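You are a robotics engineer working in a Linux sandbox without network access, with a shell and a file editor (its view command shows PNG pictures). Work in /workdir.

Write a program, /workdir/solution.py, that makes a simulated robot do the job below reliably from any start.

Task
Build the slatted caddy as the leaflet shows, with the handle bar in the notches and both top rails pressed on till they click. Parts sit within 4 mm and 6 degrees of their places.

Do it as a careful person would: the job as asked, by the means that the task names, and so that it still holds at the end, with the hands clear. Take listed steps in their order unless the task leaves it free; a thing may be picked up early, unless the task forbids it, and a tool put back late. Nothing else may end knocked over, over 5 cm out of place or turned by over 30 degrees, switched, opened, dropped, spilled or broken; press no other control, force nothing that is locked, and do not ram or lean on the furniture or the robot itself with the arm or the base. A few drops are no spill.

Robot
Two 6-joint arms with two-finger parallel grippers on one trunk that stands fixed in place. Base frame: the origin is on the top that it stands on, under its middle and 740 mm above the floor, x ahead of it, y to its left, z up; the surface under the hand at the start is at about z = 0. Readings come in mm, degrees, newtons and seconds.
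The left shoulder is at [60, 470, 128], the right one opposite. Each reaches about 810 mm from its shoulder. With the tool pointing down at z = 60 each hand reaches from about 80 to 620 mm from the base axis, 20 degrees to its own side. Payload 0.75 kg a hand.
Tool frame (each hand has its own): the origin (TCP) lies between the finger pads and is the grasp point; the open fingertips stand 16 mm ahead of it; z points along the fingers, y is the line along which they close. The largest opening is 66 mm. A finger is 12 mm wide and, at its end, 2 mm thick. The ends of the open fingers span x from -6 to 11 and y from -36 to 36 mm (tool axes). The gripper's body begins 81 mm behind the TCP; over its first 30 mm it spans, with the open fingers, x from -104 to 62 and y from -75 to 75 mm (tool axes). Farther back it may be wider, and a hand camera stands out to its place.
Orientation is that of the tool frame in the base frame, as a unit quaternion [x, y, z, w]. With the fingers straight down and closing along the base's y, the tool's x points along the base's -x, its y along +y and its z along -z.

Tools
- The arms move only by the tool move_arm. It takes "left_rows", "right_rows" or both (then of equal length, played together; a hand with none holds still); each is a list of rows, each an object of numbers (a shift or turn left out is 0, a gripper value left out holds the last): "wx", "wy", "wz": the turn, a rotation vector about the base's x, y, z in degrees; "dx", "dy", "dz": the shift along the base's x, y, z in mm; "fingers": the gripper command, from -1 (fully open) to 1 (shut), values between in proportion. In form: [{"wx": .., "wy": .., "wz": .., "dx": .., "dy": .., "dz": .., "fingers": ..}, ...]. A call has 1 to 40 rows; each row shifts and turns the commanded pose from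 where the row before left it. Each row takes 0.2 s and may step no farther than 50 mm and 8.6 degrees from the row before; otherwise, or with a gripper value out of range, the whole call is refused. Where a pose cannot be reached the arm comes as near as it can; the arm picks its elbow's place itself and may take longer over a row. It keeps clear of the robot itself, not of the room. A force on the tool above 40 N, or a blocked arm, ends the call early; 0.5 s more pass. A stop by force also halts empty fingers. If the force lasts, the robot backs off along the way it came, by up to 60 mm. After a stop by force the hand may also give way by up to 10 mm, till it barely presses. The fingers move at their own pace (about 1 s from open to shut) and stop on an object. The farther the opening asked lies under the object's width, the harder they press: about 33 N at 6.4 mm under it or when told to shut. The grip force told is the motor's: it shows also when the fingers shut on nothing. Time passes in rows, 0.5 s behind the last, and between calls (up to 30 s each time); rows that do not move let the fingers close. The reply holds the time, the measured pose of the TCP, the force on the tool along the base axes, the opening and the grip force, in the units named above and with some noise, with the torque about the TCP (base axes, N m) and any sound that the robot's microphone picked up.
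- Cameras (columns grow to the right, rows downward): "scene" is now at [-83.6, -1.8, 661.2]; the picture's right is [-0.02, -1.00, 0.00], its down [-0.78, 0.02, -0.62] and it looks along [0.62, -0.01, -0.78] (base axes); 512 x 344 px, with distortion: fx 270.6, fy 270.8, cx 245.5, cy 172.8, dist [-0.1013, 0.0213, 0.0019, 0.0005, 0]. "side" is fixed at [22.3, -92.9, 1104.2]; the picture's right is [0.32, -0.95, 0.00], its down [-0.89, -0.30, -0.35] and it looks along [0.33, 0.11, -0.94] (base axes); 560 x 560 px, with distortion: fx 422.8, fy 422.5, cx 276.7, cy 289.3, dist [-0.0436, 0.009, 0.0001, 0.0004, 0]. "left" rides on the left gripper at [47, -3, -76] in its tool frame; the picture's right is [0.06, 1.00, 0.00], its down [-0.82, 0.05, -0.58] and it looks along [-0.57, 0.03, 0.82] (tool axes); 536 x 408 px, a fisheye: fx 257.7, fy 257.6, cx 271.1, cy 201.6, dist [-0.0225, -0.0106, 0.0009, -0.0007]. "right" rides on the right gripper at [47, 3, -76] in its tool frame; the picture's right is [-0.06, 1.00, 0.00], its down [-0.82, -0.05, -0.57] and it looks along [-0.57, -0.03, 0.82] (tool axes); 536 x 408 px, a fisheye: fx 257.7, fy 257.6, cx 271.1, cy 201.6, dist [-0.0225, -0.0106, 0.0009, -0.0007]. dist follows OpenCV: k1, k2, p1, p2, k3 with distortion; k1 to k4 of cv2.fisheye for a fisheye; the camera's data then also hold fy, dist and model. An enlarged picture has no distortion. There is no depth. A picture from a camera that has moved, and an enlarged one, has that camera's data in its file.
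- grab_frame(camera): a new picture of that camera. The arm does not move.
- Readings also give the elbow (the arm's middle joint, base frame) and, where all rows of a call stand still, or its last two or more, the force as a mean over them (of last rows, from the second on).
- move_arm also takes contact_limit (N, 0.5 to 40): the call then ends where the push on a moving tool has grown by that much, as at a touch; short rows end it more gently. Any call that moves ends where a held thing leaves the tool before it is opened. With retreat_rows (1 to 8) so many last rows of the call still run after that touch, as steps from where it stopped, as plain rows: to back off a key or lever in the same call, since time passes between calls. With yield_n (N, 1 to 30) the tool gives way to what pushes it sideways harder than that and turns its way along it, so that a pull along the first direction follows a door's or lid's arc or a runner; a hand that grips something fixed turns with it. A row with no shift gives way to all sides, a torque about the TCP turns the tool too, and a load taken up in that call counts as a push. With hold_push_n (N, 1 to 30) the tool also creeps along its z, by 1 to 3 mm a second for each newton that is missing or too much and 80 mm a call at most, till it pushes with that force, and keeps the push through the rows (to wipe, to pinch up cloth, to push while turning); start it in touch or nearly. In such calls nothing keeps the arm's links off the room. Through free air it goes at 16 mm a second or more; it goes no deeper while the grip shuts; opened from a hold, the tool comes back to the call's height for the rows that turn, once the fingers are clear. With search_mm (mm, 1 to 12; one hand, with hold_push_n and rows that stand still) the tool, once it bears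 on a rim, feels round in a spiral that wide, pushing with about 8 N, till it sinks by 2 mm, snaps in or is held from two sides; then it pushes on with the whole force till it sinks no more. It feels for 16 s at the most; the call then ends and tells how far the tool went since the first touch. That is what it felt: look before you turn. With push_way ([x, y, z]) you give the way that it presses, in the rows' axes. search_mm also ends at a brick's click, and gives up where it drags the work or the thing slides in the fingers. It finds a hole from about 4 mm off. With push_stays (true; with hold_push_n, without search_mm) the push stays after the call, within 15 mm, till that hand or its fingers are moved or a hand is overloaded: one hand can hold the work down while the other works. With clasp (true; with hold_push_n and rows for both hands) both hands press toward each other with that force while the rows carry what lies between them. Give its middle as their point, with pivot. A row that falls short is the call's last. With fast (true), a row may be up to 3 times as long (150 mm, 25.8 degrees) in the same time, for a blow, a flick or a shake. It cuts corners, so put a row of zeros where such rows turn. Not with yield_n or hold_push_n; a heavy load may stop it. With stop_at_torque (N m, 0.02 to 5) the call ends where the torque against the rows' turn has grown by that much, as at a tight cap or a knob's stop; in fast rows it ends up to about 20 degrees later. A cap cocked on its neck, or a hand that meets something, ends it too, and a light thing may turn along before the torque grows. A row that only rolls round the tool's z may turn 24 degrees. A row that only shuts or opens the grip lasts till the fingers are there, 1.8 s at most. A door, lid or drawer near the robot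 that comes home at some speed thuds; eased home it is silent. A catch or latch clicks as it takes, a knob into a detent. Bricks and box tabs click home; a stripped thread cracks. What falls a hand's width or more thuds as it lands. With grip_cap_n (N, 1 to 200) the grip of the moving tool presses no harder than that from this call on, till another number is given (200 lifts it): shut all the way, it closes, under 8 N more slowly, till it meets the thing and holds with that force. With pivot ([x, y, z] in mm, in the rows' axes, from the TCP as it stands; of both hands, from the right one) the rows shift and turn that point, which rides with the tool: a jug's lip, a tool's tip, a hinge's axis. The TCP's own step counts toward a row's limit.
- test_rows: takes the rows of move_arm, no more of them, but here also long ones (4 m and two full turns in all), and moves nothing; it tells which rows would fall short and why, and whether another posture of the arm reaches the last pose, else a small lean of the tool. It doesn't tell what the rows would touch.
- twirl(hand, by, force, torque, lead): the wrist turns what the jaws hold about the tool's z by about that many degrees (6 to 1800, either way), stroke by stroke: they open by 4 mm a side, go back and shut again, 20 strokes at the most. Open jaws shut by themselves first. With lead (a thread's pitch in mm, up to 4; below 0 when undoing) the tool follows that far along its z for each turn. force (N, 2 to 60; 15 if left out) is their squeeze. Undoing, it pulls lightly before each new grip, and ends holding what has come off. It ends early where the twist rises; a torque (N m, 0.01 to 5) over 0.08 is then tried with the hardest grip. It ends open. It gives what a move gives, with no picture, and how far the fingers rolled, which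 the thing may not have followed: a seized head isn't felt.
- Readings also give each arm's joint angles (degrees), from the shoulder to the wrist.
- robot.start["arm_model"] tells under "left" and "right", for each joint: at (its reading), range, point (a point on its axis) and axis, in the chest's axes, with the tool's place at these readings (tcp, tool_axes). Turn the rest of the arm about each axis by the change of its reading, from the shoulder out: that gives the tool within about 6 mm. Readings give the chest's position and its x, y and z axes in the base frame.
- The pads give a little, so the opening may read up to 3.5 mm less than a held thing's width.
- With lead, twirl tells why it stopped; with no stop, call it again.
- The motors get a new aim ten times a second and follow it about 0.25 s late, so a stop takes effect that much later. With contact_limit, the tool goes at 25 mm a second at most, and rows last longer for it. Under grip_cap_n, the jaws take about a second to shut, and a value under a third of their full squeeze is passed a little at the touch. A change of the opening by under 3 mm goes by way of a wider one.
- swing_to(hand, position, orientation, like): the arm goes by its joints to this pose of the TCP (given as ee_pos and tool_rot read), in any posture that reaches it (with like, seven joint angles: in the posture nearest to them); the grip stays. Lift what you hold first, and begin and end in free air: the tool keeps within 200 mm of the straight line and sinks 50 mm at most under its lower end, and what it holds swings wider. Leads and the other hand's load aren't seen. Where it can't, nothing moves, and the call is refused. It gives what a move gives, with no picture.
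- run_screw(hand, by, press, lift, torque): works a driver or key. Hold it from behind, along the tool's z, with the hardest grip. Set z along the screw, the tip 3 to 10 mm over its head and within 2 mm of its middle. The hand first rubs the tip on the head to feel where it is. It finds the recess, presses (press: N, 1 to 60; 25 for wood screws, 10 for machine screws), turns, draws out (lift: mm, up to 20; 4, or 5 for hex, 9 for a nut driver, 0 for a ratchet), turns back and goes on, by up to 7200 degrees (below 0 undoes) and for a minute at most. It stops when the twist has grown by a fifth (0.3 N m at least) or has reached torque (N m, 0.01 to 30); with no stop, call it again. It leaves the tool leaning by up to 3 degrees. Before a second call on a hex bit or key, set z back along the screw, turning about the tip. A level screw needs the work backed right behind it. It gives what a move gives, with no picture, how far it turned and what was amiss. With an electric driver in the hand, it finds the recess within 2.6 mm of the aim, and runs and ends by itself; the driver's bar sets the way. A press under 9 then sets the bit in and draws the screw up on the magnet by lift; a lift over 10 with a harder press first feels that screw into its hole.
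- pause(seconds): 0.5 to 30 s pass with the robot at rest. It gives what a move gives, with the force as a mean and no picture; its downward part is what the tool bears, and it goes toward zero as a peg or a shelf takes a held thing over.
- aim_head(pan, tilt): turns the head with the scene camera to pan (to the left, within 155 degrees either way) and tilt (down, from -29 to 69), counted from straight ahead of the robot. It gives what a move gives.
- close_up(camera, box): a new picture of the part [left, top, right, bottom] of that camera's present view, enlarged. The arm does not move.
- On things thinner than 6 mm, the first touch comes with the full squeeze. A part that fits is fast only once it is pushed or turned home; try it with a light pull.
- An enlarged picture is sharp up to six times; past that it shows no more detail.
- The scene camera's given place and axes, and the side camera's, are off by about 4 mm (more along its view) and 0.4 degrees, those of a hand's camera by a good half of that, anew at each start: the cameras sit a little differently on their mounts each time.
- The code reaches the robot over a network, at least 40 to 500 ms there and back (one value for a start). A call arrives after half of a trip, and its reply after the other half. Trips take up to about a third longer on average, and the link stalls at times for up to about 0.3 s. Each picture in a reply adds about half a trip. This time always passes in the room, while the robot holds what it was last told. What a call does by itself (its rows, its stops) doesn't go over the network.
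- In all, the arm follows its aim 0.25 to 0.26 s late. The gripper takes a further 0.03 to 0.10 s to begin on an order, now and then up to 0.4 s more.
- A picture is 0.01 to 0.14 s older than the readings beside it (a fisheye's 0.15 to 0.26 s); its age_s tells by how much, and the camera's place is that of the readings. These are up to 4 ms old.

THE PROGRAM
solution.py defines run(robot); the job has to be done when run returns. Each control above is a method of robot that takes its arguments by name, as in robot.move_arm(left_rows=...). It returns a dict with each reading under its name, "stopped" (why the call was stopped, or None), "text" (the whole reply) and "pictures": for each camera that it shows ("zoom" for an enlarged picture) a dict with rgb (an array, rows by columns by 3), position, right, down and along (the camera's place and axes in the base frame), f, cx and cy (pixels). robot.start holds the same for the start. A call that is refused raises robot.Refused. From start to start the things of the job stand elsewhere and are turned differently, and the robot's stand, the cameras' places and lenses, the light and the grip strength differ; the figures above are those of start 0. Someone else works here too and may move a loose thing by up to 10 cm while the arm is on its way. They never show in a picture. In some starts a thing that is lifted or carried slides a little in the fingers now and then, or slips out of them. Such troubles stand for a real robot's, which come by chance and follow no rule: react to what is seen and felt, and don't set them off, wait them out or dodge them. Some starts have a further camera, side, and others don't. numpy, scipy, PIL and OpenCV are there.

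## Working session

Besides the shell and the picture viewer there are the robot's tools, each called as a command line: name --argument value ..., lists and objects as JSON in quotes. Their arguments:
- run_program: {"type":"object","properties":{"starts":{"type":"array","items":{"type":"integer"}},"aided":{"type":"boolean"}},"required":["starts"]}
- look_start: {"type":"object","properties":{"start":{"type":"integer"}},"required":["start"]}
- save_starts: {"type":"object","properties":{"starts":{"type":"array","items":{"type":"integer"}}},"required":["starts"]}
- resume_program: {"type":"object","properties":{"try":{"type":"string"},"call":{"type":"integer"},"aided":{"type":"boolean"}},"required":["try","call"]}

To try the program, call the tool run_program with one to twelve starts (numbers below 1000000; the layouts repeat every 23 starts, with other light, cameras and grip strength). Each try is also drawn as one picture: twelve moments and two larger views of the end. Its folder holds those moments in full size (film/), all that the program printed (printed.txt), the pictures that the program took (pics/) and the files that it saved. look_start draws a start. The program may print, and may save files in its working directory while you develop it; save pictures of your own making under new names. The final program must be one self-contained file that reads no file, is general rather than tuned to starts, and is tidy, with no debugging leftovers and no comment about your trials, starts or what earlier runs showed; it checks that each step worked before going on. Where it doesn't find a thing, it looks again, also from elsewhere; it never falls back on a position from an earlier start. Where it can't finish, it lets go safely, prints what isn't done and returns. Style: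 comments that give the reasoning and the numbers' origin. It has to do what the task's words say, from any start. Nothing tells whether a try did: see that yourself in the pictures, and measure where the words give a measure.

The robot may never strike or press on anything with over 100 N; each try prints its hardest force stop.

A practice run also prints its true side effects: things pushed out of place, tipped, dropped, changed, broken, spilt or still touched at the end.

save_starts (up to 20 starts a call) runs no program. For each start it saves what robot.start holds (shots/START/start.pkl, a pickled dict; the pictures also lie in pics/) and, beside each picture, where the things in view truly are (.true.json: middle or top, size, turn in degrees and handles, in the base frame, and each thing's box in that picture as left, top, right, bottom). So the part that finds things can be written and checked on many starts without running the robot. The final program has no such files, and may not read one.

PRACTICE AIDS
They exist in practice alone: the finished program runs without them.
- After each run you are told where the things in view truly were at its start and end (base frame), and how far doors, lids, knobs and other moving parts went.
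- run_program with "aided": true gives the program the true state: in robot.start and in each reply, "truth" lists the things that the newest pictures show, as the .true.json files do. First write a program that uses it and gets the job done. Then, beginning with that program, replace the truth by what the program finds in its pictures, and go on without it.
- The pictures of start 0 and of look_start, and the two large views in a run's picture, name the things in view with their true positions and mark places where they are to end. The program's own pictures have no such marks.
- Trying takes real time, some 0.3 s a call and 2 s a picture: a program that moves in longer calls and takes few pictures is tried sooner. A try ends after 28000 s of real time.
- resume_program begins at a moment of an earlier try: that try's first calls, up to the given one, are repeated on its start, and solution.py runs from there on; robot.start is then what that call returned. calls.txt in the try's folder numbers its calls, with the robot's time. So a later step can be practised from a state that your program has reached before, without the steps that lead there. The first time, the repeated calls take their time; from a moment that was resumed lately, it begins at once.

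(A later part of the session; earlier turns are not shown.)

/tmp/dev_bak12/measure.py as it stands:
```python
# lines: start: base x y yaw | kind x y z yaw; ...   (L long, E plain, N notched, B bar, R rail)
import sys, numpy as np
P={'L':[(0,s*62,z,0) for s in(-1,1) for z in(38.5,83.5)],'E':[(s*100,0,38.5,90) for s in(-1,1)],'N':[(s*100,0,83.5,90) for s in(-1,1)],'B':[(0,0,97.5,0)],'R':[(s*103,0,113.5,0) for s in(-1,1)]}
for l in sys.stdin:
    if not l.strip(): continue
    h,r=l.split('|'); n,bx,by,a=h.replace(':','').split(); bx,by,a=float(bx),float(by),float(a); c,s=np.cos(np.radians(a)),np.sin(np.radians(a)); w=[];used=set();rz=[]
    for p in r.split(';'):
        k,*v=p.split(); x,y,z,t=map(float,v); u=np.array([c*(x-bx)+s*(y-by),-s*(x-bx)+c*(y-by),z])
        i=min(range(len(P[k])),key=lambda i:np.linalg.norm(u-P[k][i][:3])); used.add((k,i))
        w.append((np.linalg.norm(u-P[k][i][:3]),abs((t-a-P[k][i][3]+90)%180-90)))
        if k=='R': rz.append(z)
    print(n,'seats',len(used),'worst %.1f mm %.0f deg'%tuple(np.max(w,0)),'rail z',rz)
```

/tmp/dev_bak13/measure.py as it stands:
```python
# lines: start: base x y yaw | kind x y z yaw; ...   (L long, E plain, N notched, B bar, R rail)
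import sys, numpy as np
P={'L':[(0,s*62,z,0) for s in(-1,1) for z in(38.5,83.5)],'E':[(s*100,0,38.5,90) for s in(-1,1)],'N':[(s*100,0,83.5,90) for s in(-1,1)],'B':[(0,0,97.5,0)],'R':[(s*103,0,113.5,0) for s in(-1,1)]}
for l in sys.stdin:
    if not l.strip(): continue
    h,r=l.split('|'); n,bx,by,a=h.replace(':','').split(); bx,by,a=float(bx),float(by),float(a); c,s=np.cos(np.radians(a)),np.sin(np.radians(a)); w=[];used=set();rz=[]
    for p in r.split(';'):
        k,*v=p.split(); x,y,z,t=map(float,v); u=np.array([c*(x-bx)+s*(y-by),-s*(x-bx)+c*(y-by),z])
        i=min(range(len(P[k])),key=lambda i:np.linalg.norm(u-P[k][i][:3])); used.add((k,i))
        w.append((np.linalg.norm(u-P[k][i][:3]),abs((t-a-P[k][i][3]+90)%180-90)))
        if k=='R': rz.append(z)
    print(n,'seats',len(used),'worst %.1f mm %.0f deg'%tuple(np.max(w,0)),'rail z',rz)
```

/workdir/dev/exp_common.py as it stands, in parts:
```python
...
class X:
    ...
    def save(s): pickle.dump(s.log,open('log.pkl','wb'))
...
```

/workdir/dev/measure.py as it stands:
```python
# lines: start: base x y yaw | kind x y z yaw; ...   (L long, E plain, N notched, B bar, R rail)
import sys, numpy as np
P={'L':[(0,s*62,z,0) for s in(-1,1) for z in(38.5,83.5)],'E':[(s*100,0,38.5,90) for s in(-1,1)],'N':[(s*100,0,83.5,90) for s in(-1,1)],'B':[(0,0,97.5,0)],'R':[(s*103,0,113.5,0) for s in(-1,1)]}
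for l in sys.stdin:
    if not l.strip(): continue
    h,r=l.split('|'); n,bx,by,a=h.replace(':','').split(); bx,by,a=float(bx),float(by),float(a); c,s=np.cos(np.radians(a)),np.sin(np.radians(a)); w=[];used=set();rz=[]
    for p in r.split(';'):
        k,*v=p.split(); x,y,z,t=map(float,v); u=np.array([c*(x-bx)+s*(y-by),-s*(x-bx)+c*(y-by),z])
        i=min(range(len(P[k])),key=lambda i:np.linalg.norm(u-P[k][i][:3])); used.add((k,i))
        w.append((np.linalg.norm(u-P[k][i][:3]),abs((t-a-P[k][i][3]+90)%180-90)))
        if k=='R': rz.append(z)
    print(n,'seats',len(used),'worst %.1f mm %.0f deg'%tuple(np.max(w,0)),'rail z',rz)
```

View /tmp/ends_049.png

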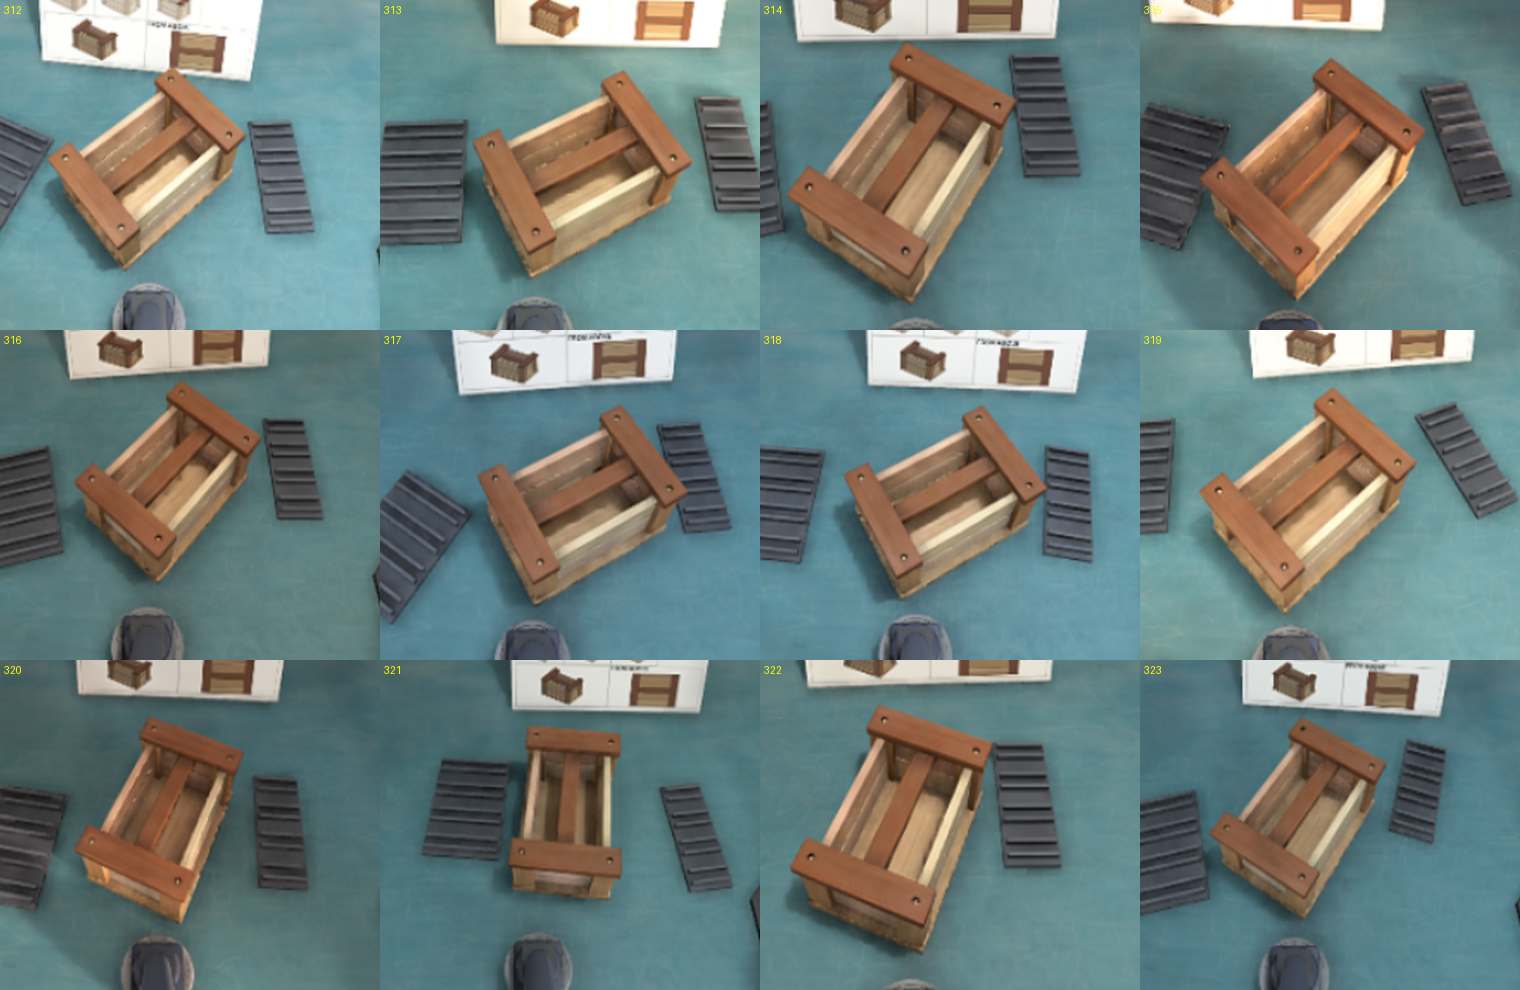

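run_program --starts '[324,325,326,327,328,329,330,331,332,333,334]'

```text
start 324: the program ran to its end; ended at 924 s after 432 calls; force stops 0; side effects: none; picture: runs/050_start324/film.png
truly, at the start (base frame, mm): caddy base middle [308.0, -45.0, 59.0], turned 29.0 degrees; long side slat middle [103.0, 195.0, 31.0], turned -89.0 degrees; plain end slat middle [379.0, -269.0, 31.0], turned -96.0 degrees; long side slat middle [155.0, 196.0, 31.0], turned -89.0 degrees; plain end slat middle [327.0, -264.0, 31.0], turned -96.0 degrees; long side slat middle [207.0, 197.0, 31.0], turned -89.0 degrees; notched end slat middle [276.0, -258.0, 31.0], turned -96.0 degrees; long side slat middle [259.0, 199.0, 31.0], turned -89.0 degrees; notched end slat middle [224.0, -253.0, 31.0], turned -96.0 degrees; handle bar middle [421.0, 342.0, 9.0], turned -73.0 degrees; top rail middle [400.0, -369.0, 8.0], turned 97.0 degrees; top rail middle [241.0, -466.0, 8.0], turned -91.0 degrees; slat holder middle [181.0, 197.0, 10.0], turned -89.0 degrees; slat holder middle [301.0, -261.0, 10.0], turned -96.0 degrees; leaflet middle [602.0, -90.0, 133.0], turned -89.0 degrees
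truly, at the end (base frame, mm): caddy base middle [217.0, -46.0, 59.0], turned 118.0 degrees; long side slat middle [272.0, -17.0, 39.0], turned -62.0 degrees; plain end slat middle [170.0, 42.0, 39.0], turned -151.0 degrees; long side slat middle [162.0, -76.0, 39.0], turned 118.0 degrees; plain end slat middle [264.0, -134.0, 39.0], turned -152.0 degrees; long side slat middle [271.0, -17.0, 84.0], turned 118.0 degrees; notched end slat middle [170.0, 42.0, 84.0], turned -152.0 degrees; long side slat middle [162.0, -77.0, 84.0], turned 118.0 degrees; notched end slat middle [264.0, -135.0, 84.0], turned -152.0 degrees; handle bar middle [216.0, -46.0, 97.0], turned -62.0 degrees; top rail middle [265.0, -137.0, 114.0], turned -61.0 degrees; top rail middle [168.0, 44.0, 114.0], turned 118.0 degrees; slat holder middle [301.0, -261.0, 10.0], turned -96.0 degrees
Setback: the left arm was held up (stopped in row 15 (left hand): the held thing left the tool; the commanded pose is now the measured one).
The caddy is built.

start 325: the program ran to its end; ended at 853 s after 417 calls; force stops 0; side effects: none; picture: runs/050_start325/film.png
truly, at the start (base frame, mm): caddy base middle [285.0, -46.0, 59.0], turned -131.0 degrees; long side slat middle [163.0, 271.0, 31.0], turned -105.0 degrees; plain end slat middle [404.0, -262.0, 31.0], turned -91.0 degrees; long side slat middle [213.0, 258.0, 31.0], turned -105.0 degrees; plain end slat middle [352.0, -261.0, 31.0], turned -91.0 degrees; long side slat middle [264.0, 244.0, 31.0], turned -105.0 degrees; notched end slat middle [300.0, -260.0, 31.0], turned -91.0 degrees; long side slat middle [314.0, 231.0, 31.0], turned -105.0 degrees; notched end slat middle [248.0, -259.0, 31.0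], turned -91.0 degrees; handle bar middle [468.0, 291.0, 9.0], turned -129.0 degrees; top rail middle [76.0, -321.0, 8.0], turned -76.0 degrees; top rail middle [268.0, -499.0, 8.0], turned 25.0 degrees; slat holder middle [239.0, 251.0, 10.0], turned -105.0 degrees; slat holder middle [326.0, -261.0, 10.0], turned -91.0 degrees; leaflet middle [625.0, -121.0, 133.0], turned -92.0 degrees
truly, at the end (base frame, mm): caddy base middle [224.0, 5.0, 59.0], turned 146.0 degrees; long side slat middle [259.0, 57.0, 39.0], turned 146.0 degrees; plain end slat middle [141.0, 62.0, 39.0], turned 56.0 degrees; long side slat middle [190.0, -47.0, 39.0], turned 146.0 degrees; plain end slat middle [307.0, -50.0, 39.0], turned -124.0 degrees; long side slat middle [259.0, 56.0, 84.0], turned -34.0 degrees; notched end slat middle [140.0, 60.0, 84.0], turned -124.0 degrees; long side slat middle [190.0, -47.0, 84.0], turned -34.0 degrees; notched end slat middle [307.0, -51.0, 84.0], turned -124.0 degrees; handle bar middle [224.0, 3.0, 97.0], turned -34.0 degrees; top rail middle [138.0, 63.0, 114.0], turned 146.0 degrees; top rail middle [310.0, -52.0, 114.0], turned -33.0 degrees; slat holder middle [326.0, -261.0, 10.0], turned -91.0 degrees; slat holder middle [239.0, 251.0, 10.0], turned -105.0 degrees
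The caddy is built.

start 326: the program ran to its end; ended at 708 s after 388 calls; force stops 0; side effects: none; picture: runs/050_start326/film.png
truly, at the start (base frame, mm): caddy base middle [270.0, -26.0, 59.0], turned 11.0 degrees; long side slat middle [219.0, 215.0, 31.0], turned -68.0 degrees; plain end slat middle [407.0, -256.0, 31.0], turned -111.0 degrees; long side slat middle [267.0, 235.0, 31.0], turned -68.0 degrees; plain end slat middle [359.0, -237.0, 31.0], turned -111.0 degrees; long side slat middle [315.0, 254.0, 31.0], turned -68.0 degrees; notched end slat middle [310.0, -219.0, 31.0], turned -111.0 degrees; long side slat middle [363.0, 273.0, 31.0], turned -68.0 degrees; notched end slat middle [262.0, -200.0, 31.0], turned -111.0 degrees; handle bar middle [480.0, 266.0, 9.0], turned -80.0 degrees; top rail middle [72.0, -282.0, 8.0], turned 140.0 degrees; top rail middle [390.0, -390.0, 8.0], turned -103.0 degrees; slat holder middle [291.0, 244.0, 10.0], turned -68.0 degrees; slat holder middle [334.0, -228.0, 10.0], turned -111.0 degrees; leaflet middle [592.0, -69.0, 133.0], turned -91.0 degrees
truly, at the end (base frame, mm): caddy base middle [233.0, 3.0, 59.0], turned -34.0 degrees; long side slat middle [268.0, 54.0, 39.0], turned -34.0 degrees; plain end slat middle [150.0, 58.0, 39.0], turned 56.0 degrees; long side slat middle [199.0, -49.0, 39.0], turned -34.0 degrees; plain end slat middle [317.0, -53.0, 39.0], turned -124.0 degrees; long side slat middle [269.0, 53.0, 84.0], turned -34.0 degrees; notched end slat middle [151.0, 59.0, 84.0], turned -124.0 degrees; long side slat middle [200.0, -50.0, 84.0], turned -34.0 degrees; notched end slat middle [316.0, -54.0, 84.0], turned -124.0 degrees; handle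 bar middle [233.0, 2.0, 97.0], turned -34.0 degrees; top rail middle [319.0, -55.0, 114.0], turned -34.0 degrees; top rail middle [148.0, 60.0, 114.0], turned -34.0 degrees; slat holder middle [291.0, 244.0, 10.0], turned -68.0 degrees; slat holder middle [335.0, -228.0, 10.0], turned -111.0 degrees
Setback: the handle bar is not where it was.
The caddy is built.

start 327: the program ran to its end; ended at 1018 s after 497 calls; force stops 0; side effects: none; picture: runs/050_start327/film.png
truly, at the start (base frame, mm): caddy base middle [224.0, -31.0, 59.0], turned 157.0 degrees; long side slat middle [111.0, 248.0, 31.0], turned -95.0 degrees; plain end slat middle [368.0, -334.0, 31.0], turned -103.0 degrees; long side slat middle [162.0, 243.0, 31.0], turned -95.0 degrees; plain end slat middle [317.0, -322.0, 31.0], turned -103.0 degrees; long side slat middle [214.0, 239.0, 31.0], turned -95.0 degrees; notched end slat middle [266.0, -311.0, 31.0], turned -103.0 degrees; long side slat middle [266.0, 235.0, 31.0], turned -95.0 degrees; notched end slat middle [216.0, -300.0, 31.0], turned -103.0 degrees; handle bar middle [394.0, 238.0, 9.0], turned -115.0 degrees; top rail middle [466.0, -312.0, 8.0], turned -156.0 degrees; top rail middle [336.0, -508.0, 8.0], turned -161.0 degrees; slat holder middle [188.0, 241.0, 10.0], turned -95.0 degrees; slat holder middle [292.0, -317.0, 10.0], turned -103.0 degrees; leaflet middle [615.0, 26.0, 133.0], turned -90.0 degrees
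truly, at the end (base frame, mm): caddy base middle [223.0, 5.0, 59.0], turned 149.0 degrees; long side slat middle [257.0, 57.0, 39.0], turned 149.0 degrees; plain end slat middle [139.0, 58.0, 39.0], turned 59.0 degrees; long side slat middle [191.0, -49.0, 39.0], turned 149.0 degrees; plain end slat middle [309.0, -47.0, 39.0], turned -121.0 degrees; long side slat middle [257.0, 56.0, 84.0], turned 149.0 degrees; notched end slat middle [138.0, 56.0, 84.0], turned 58.0 degrees; long side slat middle [191.0, -48.0, 84.0], turned -32.0 degrees; notched end slat middle [308.0, -48.0, 84.0], turned 58.0 degrees; handle bar middle [223.0, 3.0, 97.0], turned -32.0 degrees; top rail middle [136.0, 58.0, 114.0], turned -31.0 degrees; top rail middle [311.0, -49.0, 114.0], turned -31.0 degrees; slat holder middle [291.0, -317.0, 10.0], turned -103.0 degrees; slat holder middle [188.0, 241.0, 10.0], turned -95.0 degrees
Setback: the right arm was held up (stopped in row 12 (right hand): the held thing left the tool; the commanded pose is now the measured one).
Setback: the top rail has not clicked.
The caddy is built.

start 328: the program ran to its end; ended at 735 s after 403 calls; force stops 0; side effects: none; picture: runs/050_start328/film.png
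truly, at the start (base frame, mm): caddy base middle [215.0, -64.0, 59.0], turned 110.0 degrees; long side slat middle [194.0, 189.0, 31.0], turned -72.0 degrees; plain end slat middle [321.0, -320.0, 31.0], turned -105.0 degrees; long side slat middle [244.0, 205.0, 31.0], turned -72.0 degrees; plain end slat middle [270.0, -307.0, 31.0], turned -105.0 degrees; long side slat middle [293.0, 221.0, 31.0], turned -72.0 degrees; notched end slat middle [220.0, -293.0, 31.0], turned -105.0 degrees; long side slat middle [343.0, 237.0, 31.0], turned -72.0 degrees; notched end slat middle [170.0, -280.0, 31.0], turned -105.0 degrees; handle bar middle [588.0, 296.0, 9.0], turned 133.0 degrees; top rail middle [346.0, -414.0, 8.0], turned 88.0 degrees; top rail middle [385.0, -529.0, 8.0], turned -119.0 degrees; slat holder middle [268.0, 213.0, 10.0], turned -72.0 degrees; leaflet middle [591.0, -123.0, 133.0], turned -99.0 degrees; slat holder middle [245.0, -300.0, 10.0], turned -105.0 degrees
truly, at the end (base frame, mm): caddy base middle [214.0, -66.0, 59.0], turned 110.0 degrees; long side slat middle [273.0, -46.0, 39.0], turned -70.0 degrees; plain end slat middle [178.0, 27.0, 39.0], turned 21.0 degrees; long side slat middle [156.0, -89.0, 39.0], turned -70.0 degrees; plain end slat middle [249.0, -160.0, 39.0], turned -160.0 degrees; long side slat middle [273.0, -45.0, 84.0], turned -70.0 degrees; notched end slat middle [180.0, 29.0, 84.0], turned 20.0 degrees; long side slat middle [156.0, -88.0, 84.0], turned -70.0 degrees; notched end slat middle [250.0, -159.0, 84.0], turned -160.0 degrees; handle bar middle [215.0, -67.0, 97.0], turned 111.0 degrees; top rail middle [250.0, -163.0, 114.0], turned -69.0 degrees; top rail middle [178.0, 30.0, 114.0],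 turned -69.0 degrees; slat holder middle [245.0, -300.0, 10.0], turned -105.0 degrees; slat holder middle [268.0, 213.0, 10.0], turned -72.0 degrees
Setback: the long slat is not in its place.
Setback: the right arm was held up (stopped in row 12 (right hand): the held thing left the tool; the commanded pose is now the measured one).
The caddy is built.

start 329: the program ran to its end; ended at 751 s after 400 calls; force stops 0; side effects: none; picture: runs/050_start329/film.png
truly, at the start (base frame, mm): caddy base middle [277.0, -65.0, 59.0], turned -173.0 degrees; long side slat middle [124.0, 191.0, 31.0], turned -72.0 degrees; plain end slat middle [378.0, -270.0, 31.0], turned -90.0 degrees; long side slat middle [174.0, 207.0, 31.0], turned -72.0 degrees; plain end slat middle [326.0, -270.0, 31.0], turned -90.0 degrees; long side slat middle [223.0, 224.0, 31.0], turned -72.0 degrees; notched end slat middle [274.0, -270.0, 31.0], turned -90.0 degrees; long side slat middle [273.0, 240.0, 31.0], turned -72.0 degrees; notched end slat middle [222.0, -270.0, 31.0], turned -90.0 degrees; handle bar middle [406.0, 311.0, 9.0], turned 61.0 degrees; top rail middle [47.0, -240.0, 8.0], turned -82.0 degrees; top rail middle [312.0, -396.0, 8.0], turned 89.0 degrees; slat holder middle [300.0, -270.0, 10.0], turned -90.0 degrees; slat holder middle [199.0, 216.0, 10.0], turned -72.0 degrees; leaflet middle [551.0, -55.0, 133.0], turned -97.0 degrees
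truly, at the end (base frame, mm): caddy base middle [206.0, -39.0, 59.0], turned 128.0 degrees; long side slat middle [255.0, -2.0, 39.0], turned -52.0 degrees; plain end slat middle [144.0, 41.0, 39.0], turned 38.0 degrees; long side slat middle [157.0, -78.0, 39.0], turned -52.0 degrees; plain end slat middle [267.0, -118.0, 39.0], turned 38.0 degrees; long side slat middle [254.0, -1.0, 84.0], turned -52.0 degrees; notched end slat middle [145.0, 41.0, 84.0], turned -142.0 degrees; long side slat middle [156.0, -77.0, 84.0], turned 127.0 degrees; notched end slat middle [267.0, -118.0, 84.0], turned 37.0 degrees; handle bar middle [206.0, -39.0, 97.0], turned 127.0 degrees; top rail middle [269.0, -120.0, 114.0], turned -52.0 degrees; top rail middle [143.0, 43.0, 114.0], turned -52.0 degrees; slat holder middle [300.0, -270.0, 10.0], turned -90.0 degrees; slat holder middle [199.0, 216.0, 10.0], turned -72.0 degrees
The caddy is built.

start 330: the program ran to its end; ended at 820 s after 397 calls; force stops 0; side effects: none; picture: runs/050_start330/film.png
truly, at the start (base frame, mm): caddy base middle [213.0, -52.0, 59.0], turned -24.0 degrees; long side slat middle [208.0, 185.0, 31.0], turned -69.0 degrees; plain end slat middle [299.0, -261.0, 31.0], turned -82.0 degrees; long side slat middle [257.0, 203.0, 31.0], turned -69.0 degrees; plain end slat middle [247.0, -268.0, 31.0], turned -82.0 degrees; long side slat middle [305.0, 221.0, 31.0], turned -69.0 degrees; notched end slat middle [196.0, -275.0, 31.0], turned -82.0 degrees; long side slat middle [354.0, 240.0, 31.0], turned -69.0 degrees; notched end slat middle [144.0, -281.0, 31.0], turned -82.0 degrees; handle bar middle [473.0, 349.0, 9.0], turned 94.0 degrees; top rail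 middle [353.0, -368.0, 8.0], turned -86.0 degrees; top rail middle [339.0, -469.0, 8.0], turned -80.0 degrees; leaflet middle [544.0, -49.0, 133.0], turned -91.0 degrees; slat holder middle [281.0, 212.0, 10.0], turned -69.0 degrees; slat holder middle [222.0, -271.0, 10.0], turned -82.0 degrees
truly, at the end (base frame, mm): caddy base middle [213.0, -17.0, 59.0], turned -38.0 degrees; long side slat middle [251.0, 30.0, 39.0], turned -38.0 degrees; plain end slat middle [134.0, 44.0, 39.0], turned 53.0 degrees; long side slat middle [176.0, -68.0, 39.0], turned 142.0 degrees; plain end slat middle [292.0, -79.0, 39.0], turned -128.0 degrees; long side slat middle [251.0, 31.0, 84.0], turned 143.0 degrees; notched end slat middle [292.0, -79.0, 84.0], turned 52.0 degrees; long side slat middle [176.0, -68.0, 84.0], turned 142.0 degrees; notched end slat middle [134.0, 44.0, 84.0], turned 52.0 degrees; handle bar middle [213.0, -18.0, 97.0], turned 142.0 degrees; top rail middle [131.0, 45.0, 114.0], turned -37.0 degrees; top rail middle [294.0, -80.0, 114.0], turned -37.0 degrees; slat holder middle [221.0, -271.0, 10.0], turned -83.0 degrees; slat holder middle [281.0, 212.0, 10.0], turned -69.0 degrees
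Setback: the right arm was held up (stopped in row 12 (right hand): the held thing left the tool; the commanded pose is now the measured one).
The caddy is built.

start 331: the program ran to its end; ended at 950 s after 473 calls; force stops 0; side effects: none; picture: runs/050_start331/film.png
truly, at the start (base frame, mm): caddy base middle [248.0, -36.0, 59.0], turned 173.0 degrees; long side slat middle [151.0, 160.0, 31.0], turned -53.0 degrees; plain end slat middle [359.0, -230.0, 31.0], turned -82.0 degrees; long side slat middle [192.0, 191.0, 31.0], turned -53.0 degrees; plain end slat middle [307.0, -237.0, 31.0], turned -82.0 degrees; long side slat middle [234.0, 222.0, 31.0], turned -53.0 degrees; notched end slat middle [256.0, -244.0, 31.0], turned -82.0 degrees; long side slat middle [275.0, 253.0, 31.0], turned -53.0 degrees; notched end slat middle [204.0, -251.0, 31.0], turned -82.0 degrees; handle bar middle [477.0, 315.0, 9.0], turned -24.0 degrees; top rail middle [382.0, -372.0, 8.0], turned -89.0 degrees; top rail middle [234.0, -500.0, 8.0], turned -23.0 degrees; leaflet middle [539.0, -72.0, 133.0], turned -86.0 degrees; slat holder middle [282.0, -240.0, 10.0], turned -82.0 degrees; slat holder middle [213.0, 206.0, 10.0], turned -53.0 degrees
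truly, at the end (base frame, mm): caddy base middle [201.0, -22.0, 59.0], turned 158.0 degrees; long side slat middle [225.0, 35.0, 39.0], turned -23.0 degrees; plain end slat middle [109.0, 17.0, 39.0], turned -112.0 degrees; long side slat middle [176.0, -79.0, 39.0], turned -23.0 degrees; plain end slat middle [293.0, -60.0, 39.0], turned -112.0 degrees; long side slat middle [226.0, 35.0, 84.0], turned -23.0 degrees; notched end slat middle [293.0, -61.0, 84.0], turned -113.0 degrees; long side slat middle [178.0, -80.0, 84.0], turned -22.0 degrees; notched end slat middle [108.0, 16.0, 84.0], turned 67.0 degrees; handle bar middle [200.0, -22.0, 97.0], turned -23.0 degrees; top rail middle [296.0, -61.0, 114.0], turned 158.0 degrees; top rail middle [106.0, 18.0, 114.0], turned 158.0 degrees; slat holder middle [281.0, -241.0, 10.0], turned -82.0 degrees
Setback: the right arm was held up (stopped in row 12 (right hand): the held thing left the tool; the commanded pose is now the measured one).
The caddy is built.

start 332: the program ran to its end; ended at 758 s after 405 calls; force stops 0; side effects: none; picture: runs/050_start332/film.png
truly, at the start (base frame, mm): caddy base middle [187.0, -56.0, 59.0], turned 106.0 degrees; long side slat middle [123.0, 305.0, 31.0], turned -124.0 degrees; plain end slat middle [278.0, -270.0, 31.0], turned -90.0 degrees; long side slat middle [166.0, 276.0, 31.0], turned -124.0 degrees; plain end slat middle [226.0, -270.0, 31.0], turned -90.0 degrees; long side slat middle [209.0, 247.0, 31.0], turned -124.0 degrees; notched end slat middle [174.0, -270.0, 31.0], turned -90.0 degrees; long side slat middle [252.0, 218.0, 31.0], turned -124.0 degrees; notched end slat middle [122.0, -270.0, 31.0], turned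 -90.0 degrees; handle bar middle [352.0, 205.0, 9.0], turned -89.0 degrees; top rail middle [275.0, -365.0, 8.0], turned -88.0 degrees; top rail middle [355.0, -504.0, 8.0], turned -163.0 degrees; leaflet middle [519.0, -85.0, 133.0], turned -90.0 degrees; slat holder middle [200.0, -270.0, 10.0], turned -90.0 degrees; slat holder middle [187.0, 261.0, 10.0], turned -124.0 degrees
truly, at the end (base frame, mm): caddy base middle [187.0, -55.0, 59.0], turned 106.0 degrees; long side slat middle [246.0, -37.0, 39.0], turned 106.0 degrees; plain end slat middle [160.0, 41.0, 39.0], turned -164.0 degrees; long side slat middle [127.0, -74.0, 39.0], turned 106.0 degrees; plain end slat middle [215.0, -151.0, 39.0], turned -164.0 degrees; long side slat middle [246.0, -39.0, 84.0], turned 106.0 degrees; notched end slat middle [213.0, -152.0, 84.0], turned -164.0 degrees; long side slat middle [127.0, -74.0, 84.0], turned -74.0 degrees; notched end slat middle [159.0, 41.0, 84.0], turned 16.0 degrees; handle bar middle [187.0, -57.0, 97.0], turned -75.0 degrees; top rail middle [215.0, -154.0, 114.0], turned 106.0 degrees; top rail middle [158.0, 44.0, 114.0], turned -74.0 degrees; slat holder middle [200.0, -270.0, 10.0], turned -90.0 degrees; slat holder middle [187.0, 262.0, 10.0], turned -124.0 degrees
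The caddy is built.

start 333: the program ran to its end; ended at 795 s after 384 calls; force stops 0; side effects: none; picture: runs/050_start333/film.png
truly, at the start (base frame, mm): caddy base middle [358.0, -3.0, 59.0], turned 0.0 degrees; long side slat middle [109.0, 215.0, 31.0], turned -99.0 degrees; plain end slat middle [373.0, -156.0, 31.0], turned -91.0 degrees; long side slat middle [161.0, 207.0, 31.0], turned -99.0 degrees; plain end slat middle [321.0, -156.0, 31.0], turned -91.0 degrees; long side slat middle [212.0, 199.0, 31.0], turned -99.0 degrees; notched end slat middle [269.0, -155.0, 31.0], turned -91.0 degrees; long side slat middle [263.0, 191.0, 31.0], turned -99.0 degrees; notched end slat middle [217.0, -155.0, 31.0], turned -91.0 degrees; handle bar middle [360.0, 323.0, 9.0], turned 81.0 degrees; top rail middle [379.0, -297.0, 8.0], turned -97.0 degrees; top rail middle [371.0, -388.0, 8.0], turned -102.0 degrees; slat holder middle [295.0, -156.0, 10.0], turned -91.0 degrees; slat holder middle [186.0, 203.0, 10.0], turned -99.0 degrees; leaflet middle [624.0, 113.0, 133.0], turned -90.0 degrees
truly, at the end (base frame, mm): caddy base middle [232.0, 10.0, 59.0], turned -8.0 degrees; long side slat middle [242.0, 71.0, 39.0], turned -8.0 degrees; plain end slat middle [332.0, -4.0, 39.0], turned 83.0 degrees; long side slat middle [225.0, -53.0, 39.0], turned 172.0 degrees; plain end slat middle [133.0, 24.0, 39.0], turned -98.0 degrees; long side slat middle [241.0, 70.0, 84.0], turned -8.0 degrees; notched end slat middle [332.0, -5.0, 84.0], turned -98.0 degrees; long side slat middle [224.0, -52.0, 84.0], turned 172.0 degrees; notched end slat middle [133.0, 23.0, 84.0], turned -98.0 degrees; handle bar middle [233.0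, 9.0, 97.0], turned 172.0 degrees; top rail middle [334.0, -4.0, 114.0], turned -7.0 degrees; top rail middle [130.0, 23.0, 114.0], turned -7.0 degrees
The caddy is built.

start 334: the program ran to its end; ended at 748 s after 409 calls; force stops 0; side effects: none; picture: runs/050_start334/film.png
truly, at the start (base frame, mm): caddy base middle [295.0, -19.0, 59.0], turned 78.0 degrees; long side slat middle [219.0, 226.0, 31.0], turned -83.0 degrees; plain end slat middle [368.0, -276.0, 31.0], turned -90.0 degrees; long side slat middle [270.0, 232.0, 31.0], turned -83.0 degrees; plain end slat middle [316.0, -276.0, 31.0], turned -90.0 degrees; long side slat middle [322.0, 238.0, 31.0], turned -83.0 degrees; notched end slat middle [264.0, -275.0, 31.0], turned -90.0 degrees; long side slat middle [374.0, 244.0, 31.0], turned -83.0 degrees; notched end slat middle [212.0, -275.0, 31.0], turned -90.0 degrees; handle bar middle [528.0, 323.0, 9.0], turned -165.0 degrees; top rail middle [251.0, -402.0, 8.0], turned -84.0 degrees; top rail middle [232.0, -540.0, 8.0], turned -121.0 degrees; slat holder middle [296.0, 235.0, 10.0], turned -83.0 degrees; slat holder middle [290.0, -276.0, 10.0], turned -90.0 degrees; leaflet middle [573.0, -28.0, 133.0], turned -88.0 degrees
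truly, at the end (base frame, mm): caddy base middle [201.0, -45.0, 59.0], turned 123.0 degrees; long side slat middle [253.0, -12.0, 39.0], turned -57.0 degrees; plain end slat middle [148.0, 39.0, 39.0], turned -147.0 degrees; long side slat middle [149.0, -81.0, 39.0], turned -57.0 degrees; plain end slat middle [256.0, -129.0, 39.0], turned -147.0 degrees; long side slat middle [253.0, -12.0, 84.0], turned -57.0 degrees; notched end slat middle [255.0, -130.0, 84.0], turned -147.0 degrees; long side slat middle [149.0, -81.0, 84.0], turned -57.0 degrees; notched end slat middle [146.0, 38.0, 84.0], turned 33.0 degrees; handle bar middle [201.0, -47.0, 97.0], turned 123.0 degrees; top rail middle [257.0, -132.0, 114.0], turned 123.0 degrees; top rail middle [145.0, 41.0, 114.0], turned 123.0 degrees; slat holder middle [290.0, -276.0, 10.0], turned -90.0 degrees; slat holder middle [296.0, 235.0, 10.0], turned -83.0 degrees
The caddy is built.
```

```bash
cd /workdir; cmp solution.py /tmp/final_049.py && cmp solution.py runs/050_start334/solution.py && echo "solution.py is the file that ran"; python dev/measure.py <<'E'
324: 217 -46 118|L 272 -17 39 -62;E 170 42 39 -151;L 162 -76 39 118;E 264 -134 39 -152;L 271 -17 84 118;N 170 42 84 -152;L 162 -77 84 118;N 264 -135 84 -152;B 216 -46 97 -62;R 265 -137 114 -61;R 168 44 114 118
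325: 224 5 146|L 259 57 39 146;E 141 62 39 56;L 190 -47 39 146;E 307 -50 39 -124;L 259 56 84 -34;N 140 60 84 -124;L 190 -47 84 -34;N 307 -51 84 -124;B 224 3 97 -34;R 138 63 114 146;R 310 -52 114 -33
326: 233 3 -34|L 268 54 39 -34;E 150 58 39 56;L 199 -49 39 -34;E 317 -53 39 -124;L 269 53 84 -34;N 151 59 84 -124;L 200 -50 84 -34;N 316 -54 84 -124;B 233 2 97 -34;R 319 -55 114 -34;R 148 60 114 -34
327: 223 5 149|L 257 57 39 149;E 139 58 39 59;L 191 -49 39 149;E 309 -47 39 -121;L 257 56 84 149;N 138 56 84 58;L 191 -48 84 -32;N 308 -48 84 58;B 223 3 97 -32;R 136 58 114 -31;R 311 -49 114 -31
328: 214 -66 110|L 273 -46 39 -70;E 178 27 39 21;L 156 -89 39 -70;E 249 -160 39 -160;L 273 -45 84 -70;N 180 29 84 20;L 156 -88 84 -70;N 250 -159 84 -160;B 215 -67 97 111;R 250 -163 114 -69;R 178 30 114 -69
329: 206 -39 128|L 255 -2 39 -52;E 144 41 39 38;L 157 -78 39 -52;E 267 -118 39 38;L 254 -1 84 -52;N 145 41 84 -142;L 156 -77 84 127;N 267 -118 84 37;B 206 -39 97 127;R 269 -120 114 -52;R 143 43 114 -52
330: 213 -17 -38|L 251 30 39 -38;E 134 44 39 53;L 176 -68 39 142;E 292 -79 39 -128;L 251 31 84 143;N 292 -79 84 52;L 176 -68 84 142;N 134 44 84 52;B 213 -18 97 142;R 131 45 114 -37;R 294 -80 114 -37
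331: 201 -22 158|L 225 35 39 -23;E 109 17 39 -112;L 176 -79 39 -23;E 293 -60 39 -112;L 226 35 84 -23;N 293 -61 84 -113;L 178 -80 84 -22;N 108 16 84 67;B 200 -22 97 -23;R 296 -61 114 158;R 106 18 114 158
332: 187 -55 106|L 246 -37 39 106;E 160 41 39 -164;L 127 -74 39 106;E 215 -151 39 -164;L 246 -39 84 106;N 213 -152 84 -164;L 127 -74 84 -74;N 159 41 84 16;B 187 -57 97 -75;R 215 -154 114 106;R 158 44 114 -74
333: 232 10 -8|L 242 71 39 -8;E 332 -4 39 83;L 225 -53 39 172;E 133 24 39 -98;L 241 70 84 -8;N 332 -5 84 -98;L 224 -52 84 172;N 133 23 84 -98;B 233 9 97 172;R 334 -4 114 -7;R 130 23 114 -7
334: 201 -45 123|L 253 -12 39 -57;E 148 39 39 -147;L 149 -81 39 -57;E 256 -129 39 -147;L 253 -12 84 -57;N 255 -130 84 -147;L 149 -81 84 -57;N 146 38 84 33;B 201 -47 97 123;R 257 -132 114 123;R 145 41 114 123
E
echo "drops:"; cat runs/049_*/printed.txt runs/050_*/printed.txt | grep -c 'left the tool\|slipped out'; grep -l 'left the tool\|slipped out' runs/049_*/printed.txt runs/050_*/printed.txt | wc -l
grep -H Setback runs/049_*/printed.txt runs/050_*/printed.txt | grep -v 'left the tool\|slipped out'
grep -n '#.*\(start\b\|trial\|run \|earlier\|test\)' solution.py
python - <<'E'
from PIL import Image, ImageDraw
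import glob
W,H=380,330
sheet=Image.new('RGB',(4*W,3*H))
for i,s in enumerate(range(324,335)):
    f=sorted(glob.glob(f'/workdir/runs/050_start{s}/film/*.png'))[-1]
    im=Image.open(f).convert('RGB'); w,h=im.size
    im=im.crop((int(w*.32),int(h*.3),int(w*.72),int(h*.82))).resize((W,H),Image.LANCZOS)
    ImageDraw.Draw(im).text((4,4),str(s),fill='yellow'); sheet.paste(im,(i%4*W,i//4*H))
sheet.save('/tmp/ends_050.png')
E
```

```text
solution.py is the file that ran
324 seats 11 worst 2.0 mm 1 deg rail z [114.0, 114.0]
325 seats 11 worst 2.1 mm 1 deg rail z [114.0, 114.0]
326 seats 11 worst 2.4 mm 0 deg rail z [114.0, 114.0]
327 seats 11 worst 3.0 mm 1 deg rail z [114.0, 114.0]
328 seats 11 worst 2.1 mm 1 deg rail z [114.0, 114.0]
329 seats 11 worst 1.4 mm 1 deg rail z [114.0, 114.0]
330 seats 11 worst 2.5 mm 1 deg rail z [114.0, 114.0]
331 seats 11 worst 1.9 mm 1 deg rail z [114.0, 114.0]
332 seats 11 worst 2.1 mm 1 deg rail z [114.0, 114.0]
333 seats 11 worst 2.3 mm 1 deg rail z [114.0, 114.0]
334 seats 11 worst 2.3 mm 0 deg rail z [114.0, 114.0]
drops:
14
11
runs/050_start326/printed.txt:Setback: the handle bar is not where it was.
runs/050_start327/printed.txt:Setback: the top rail has not clicked.
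runs/050_start328/printed.txt:Setback: the long slat is not in its place.
243:# From the start's arm model: the elbow is 300 along and 60 across the upper arm, the forearm
```

View /tmp/ends_050.png

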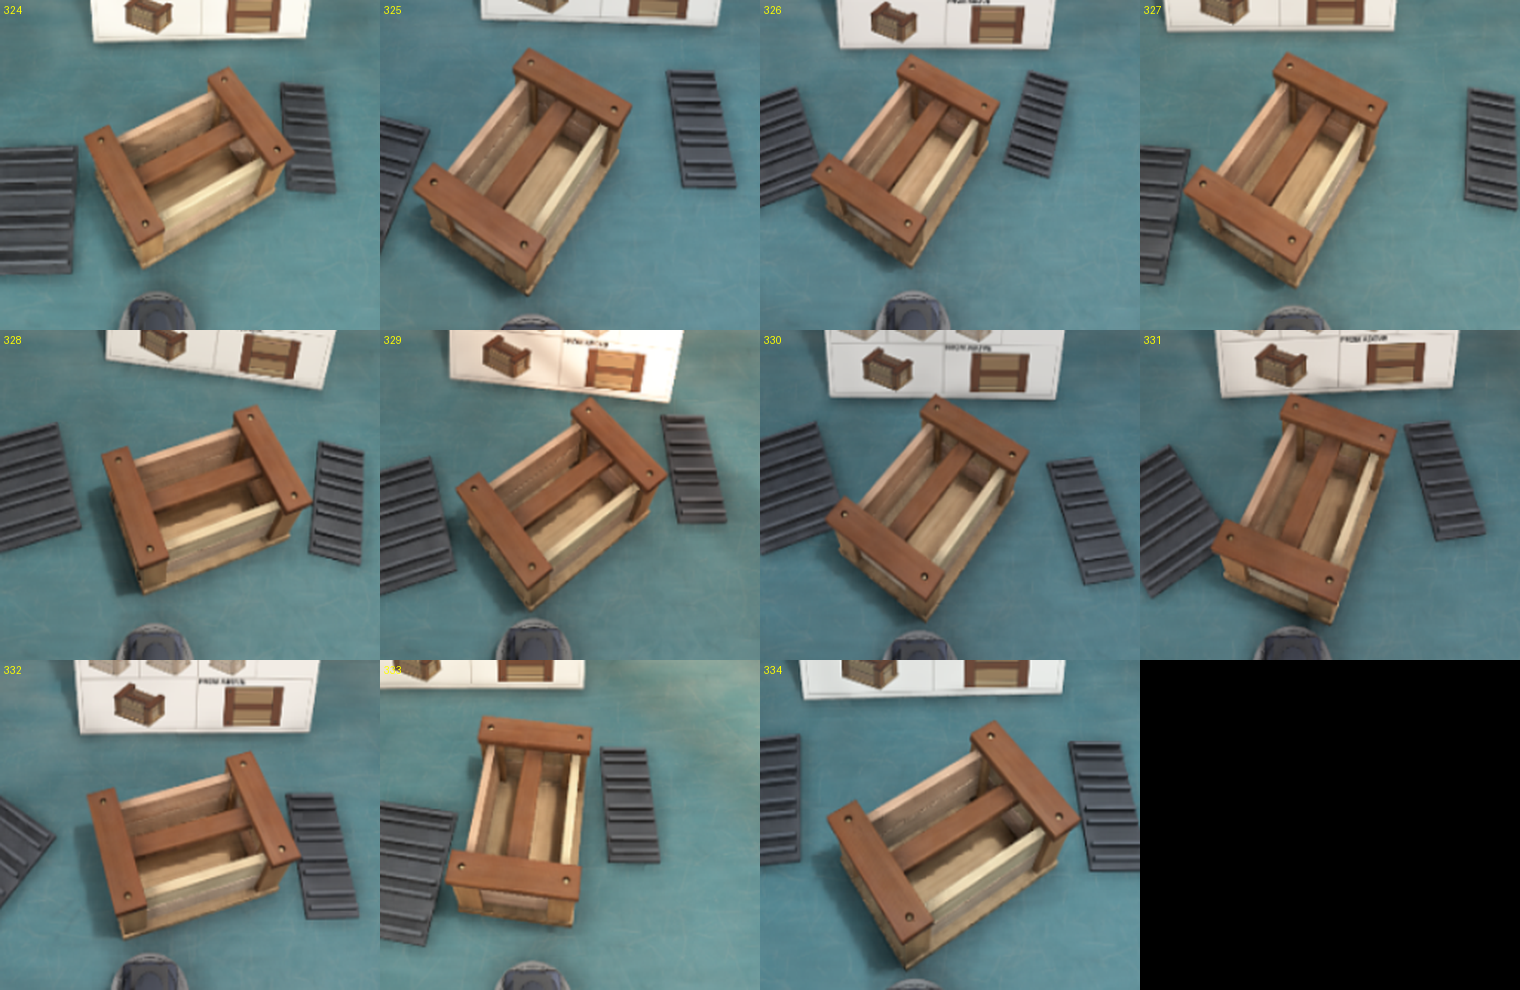

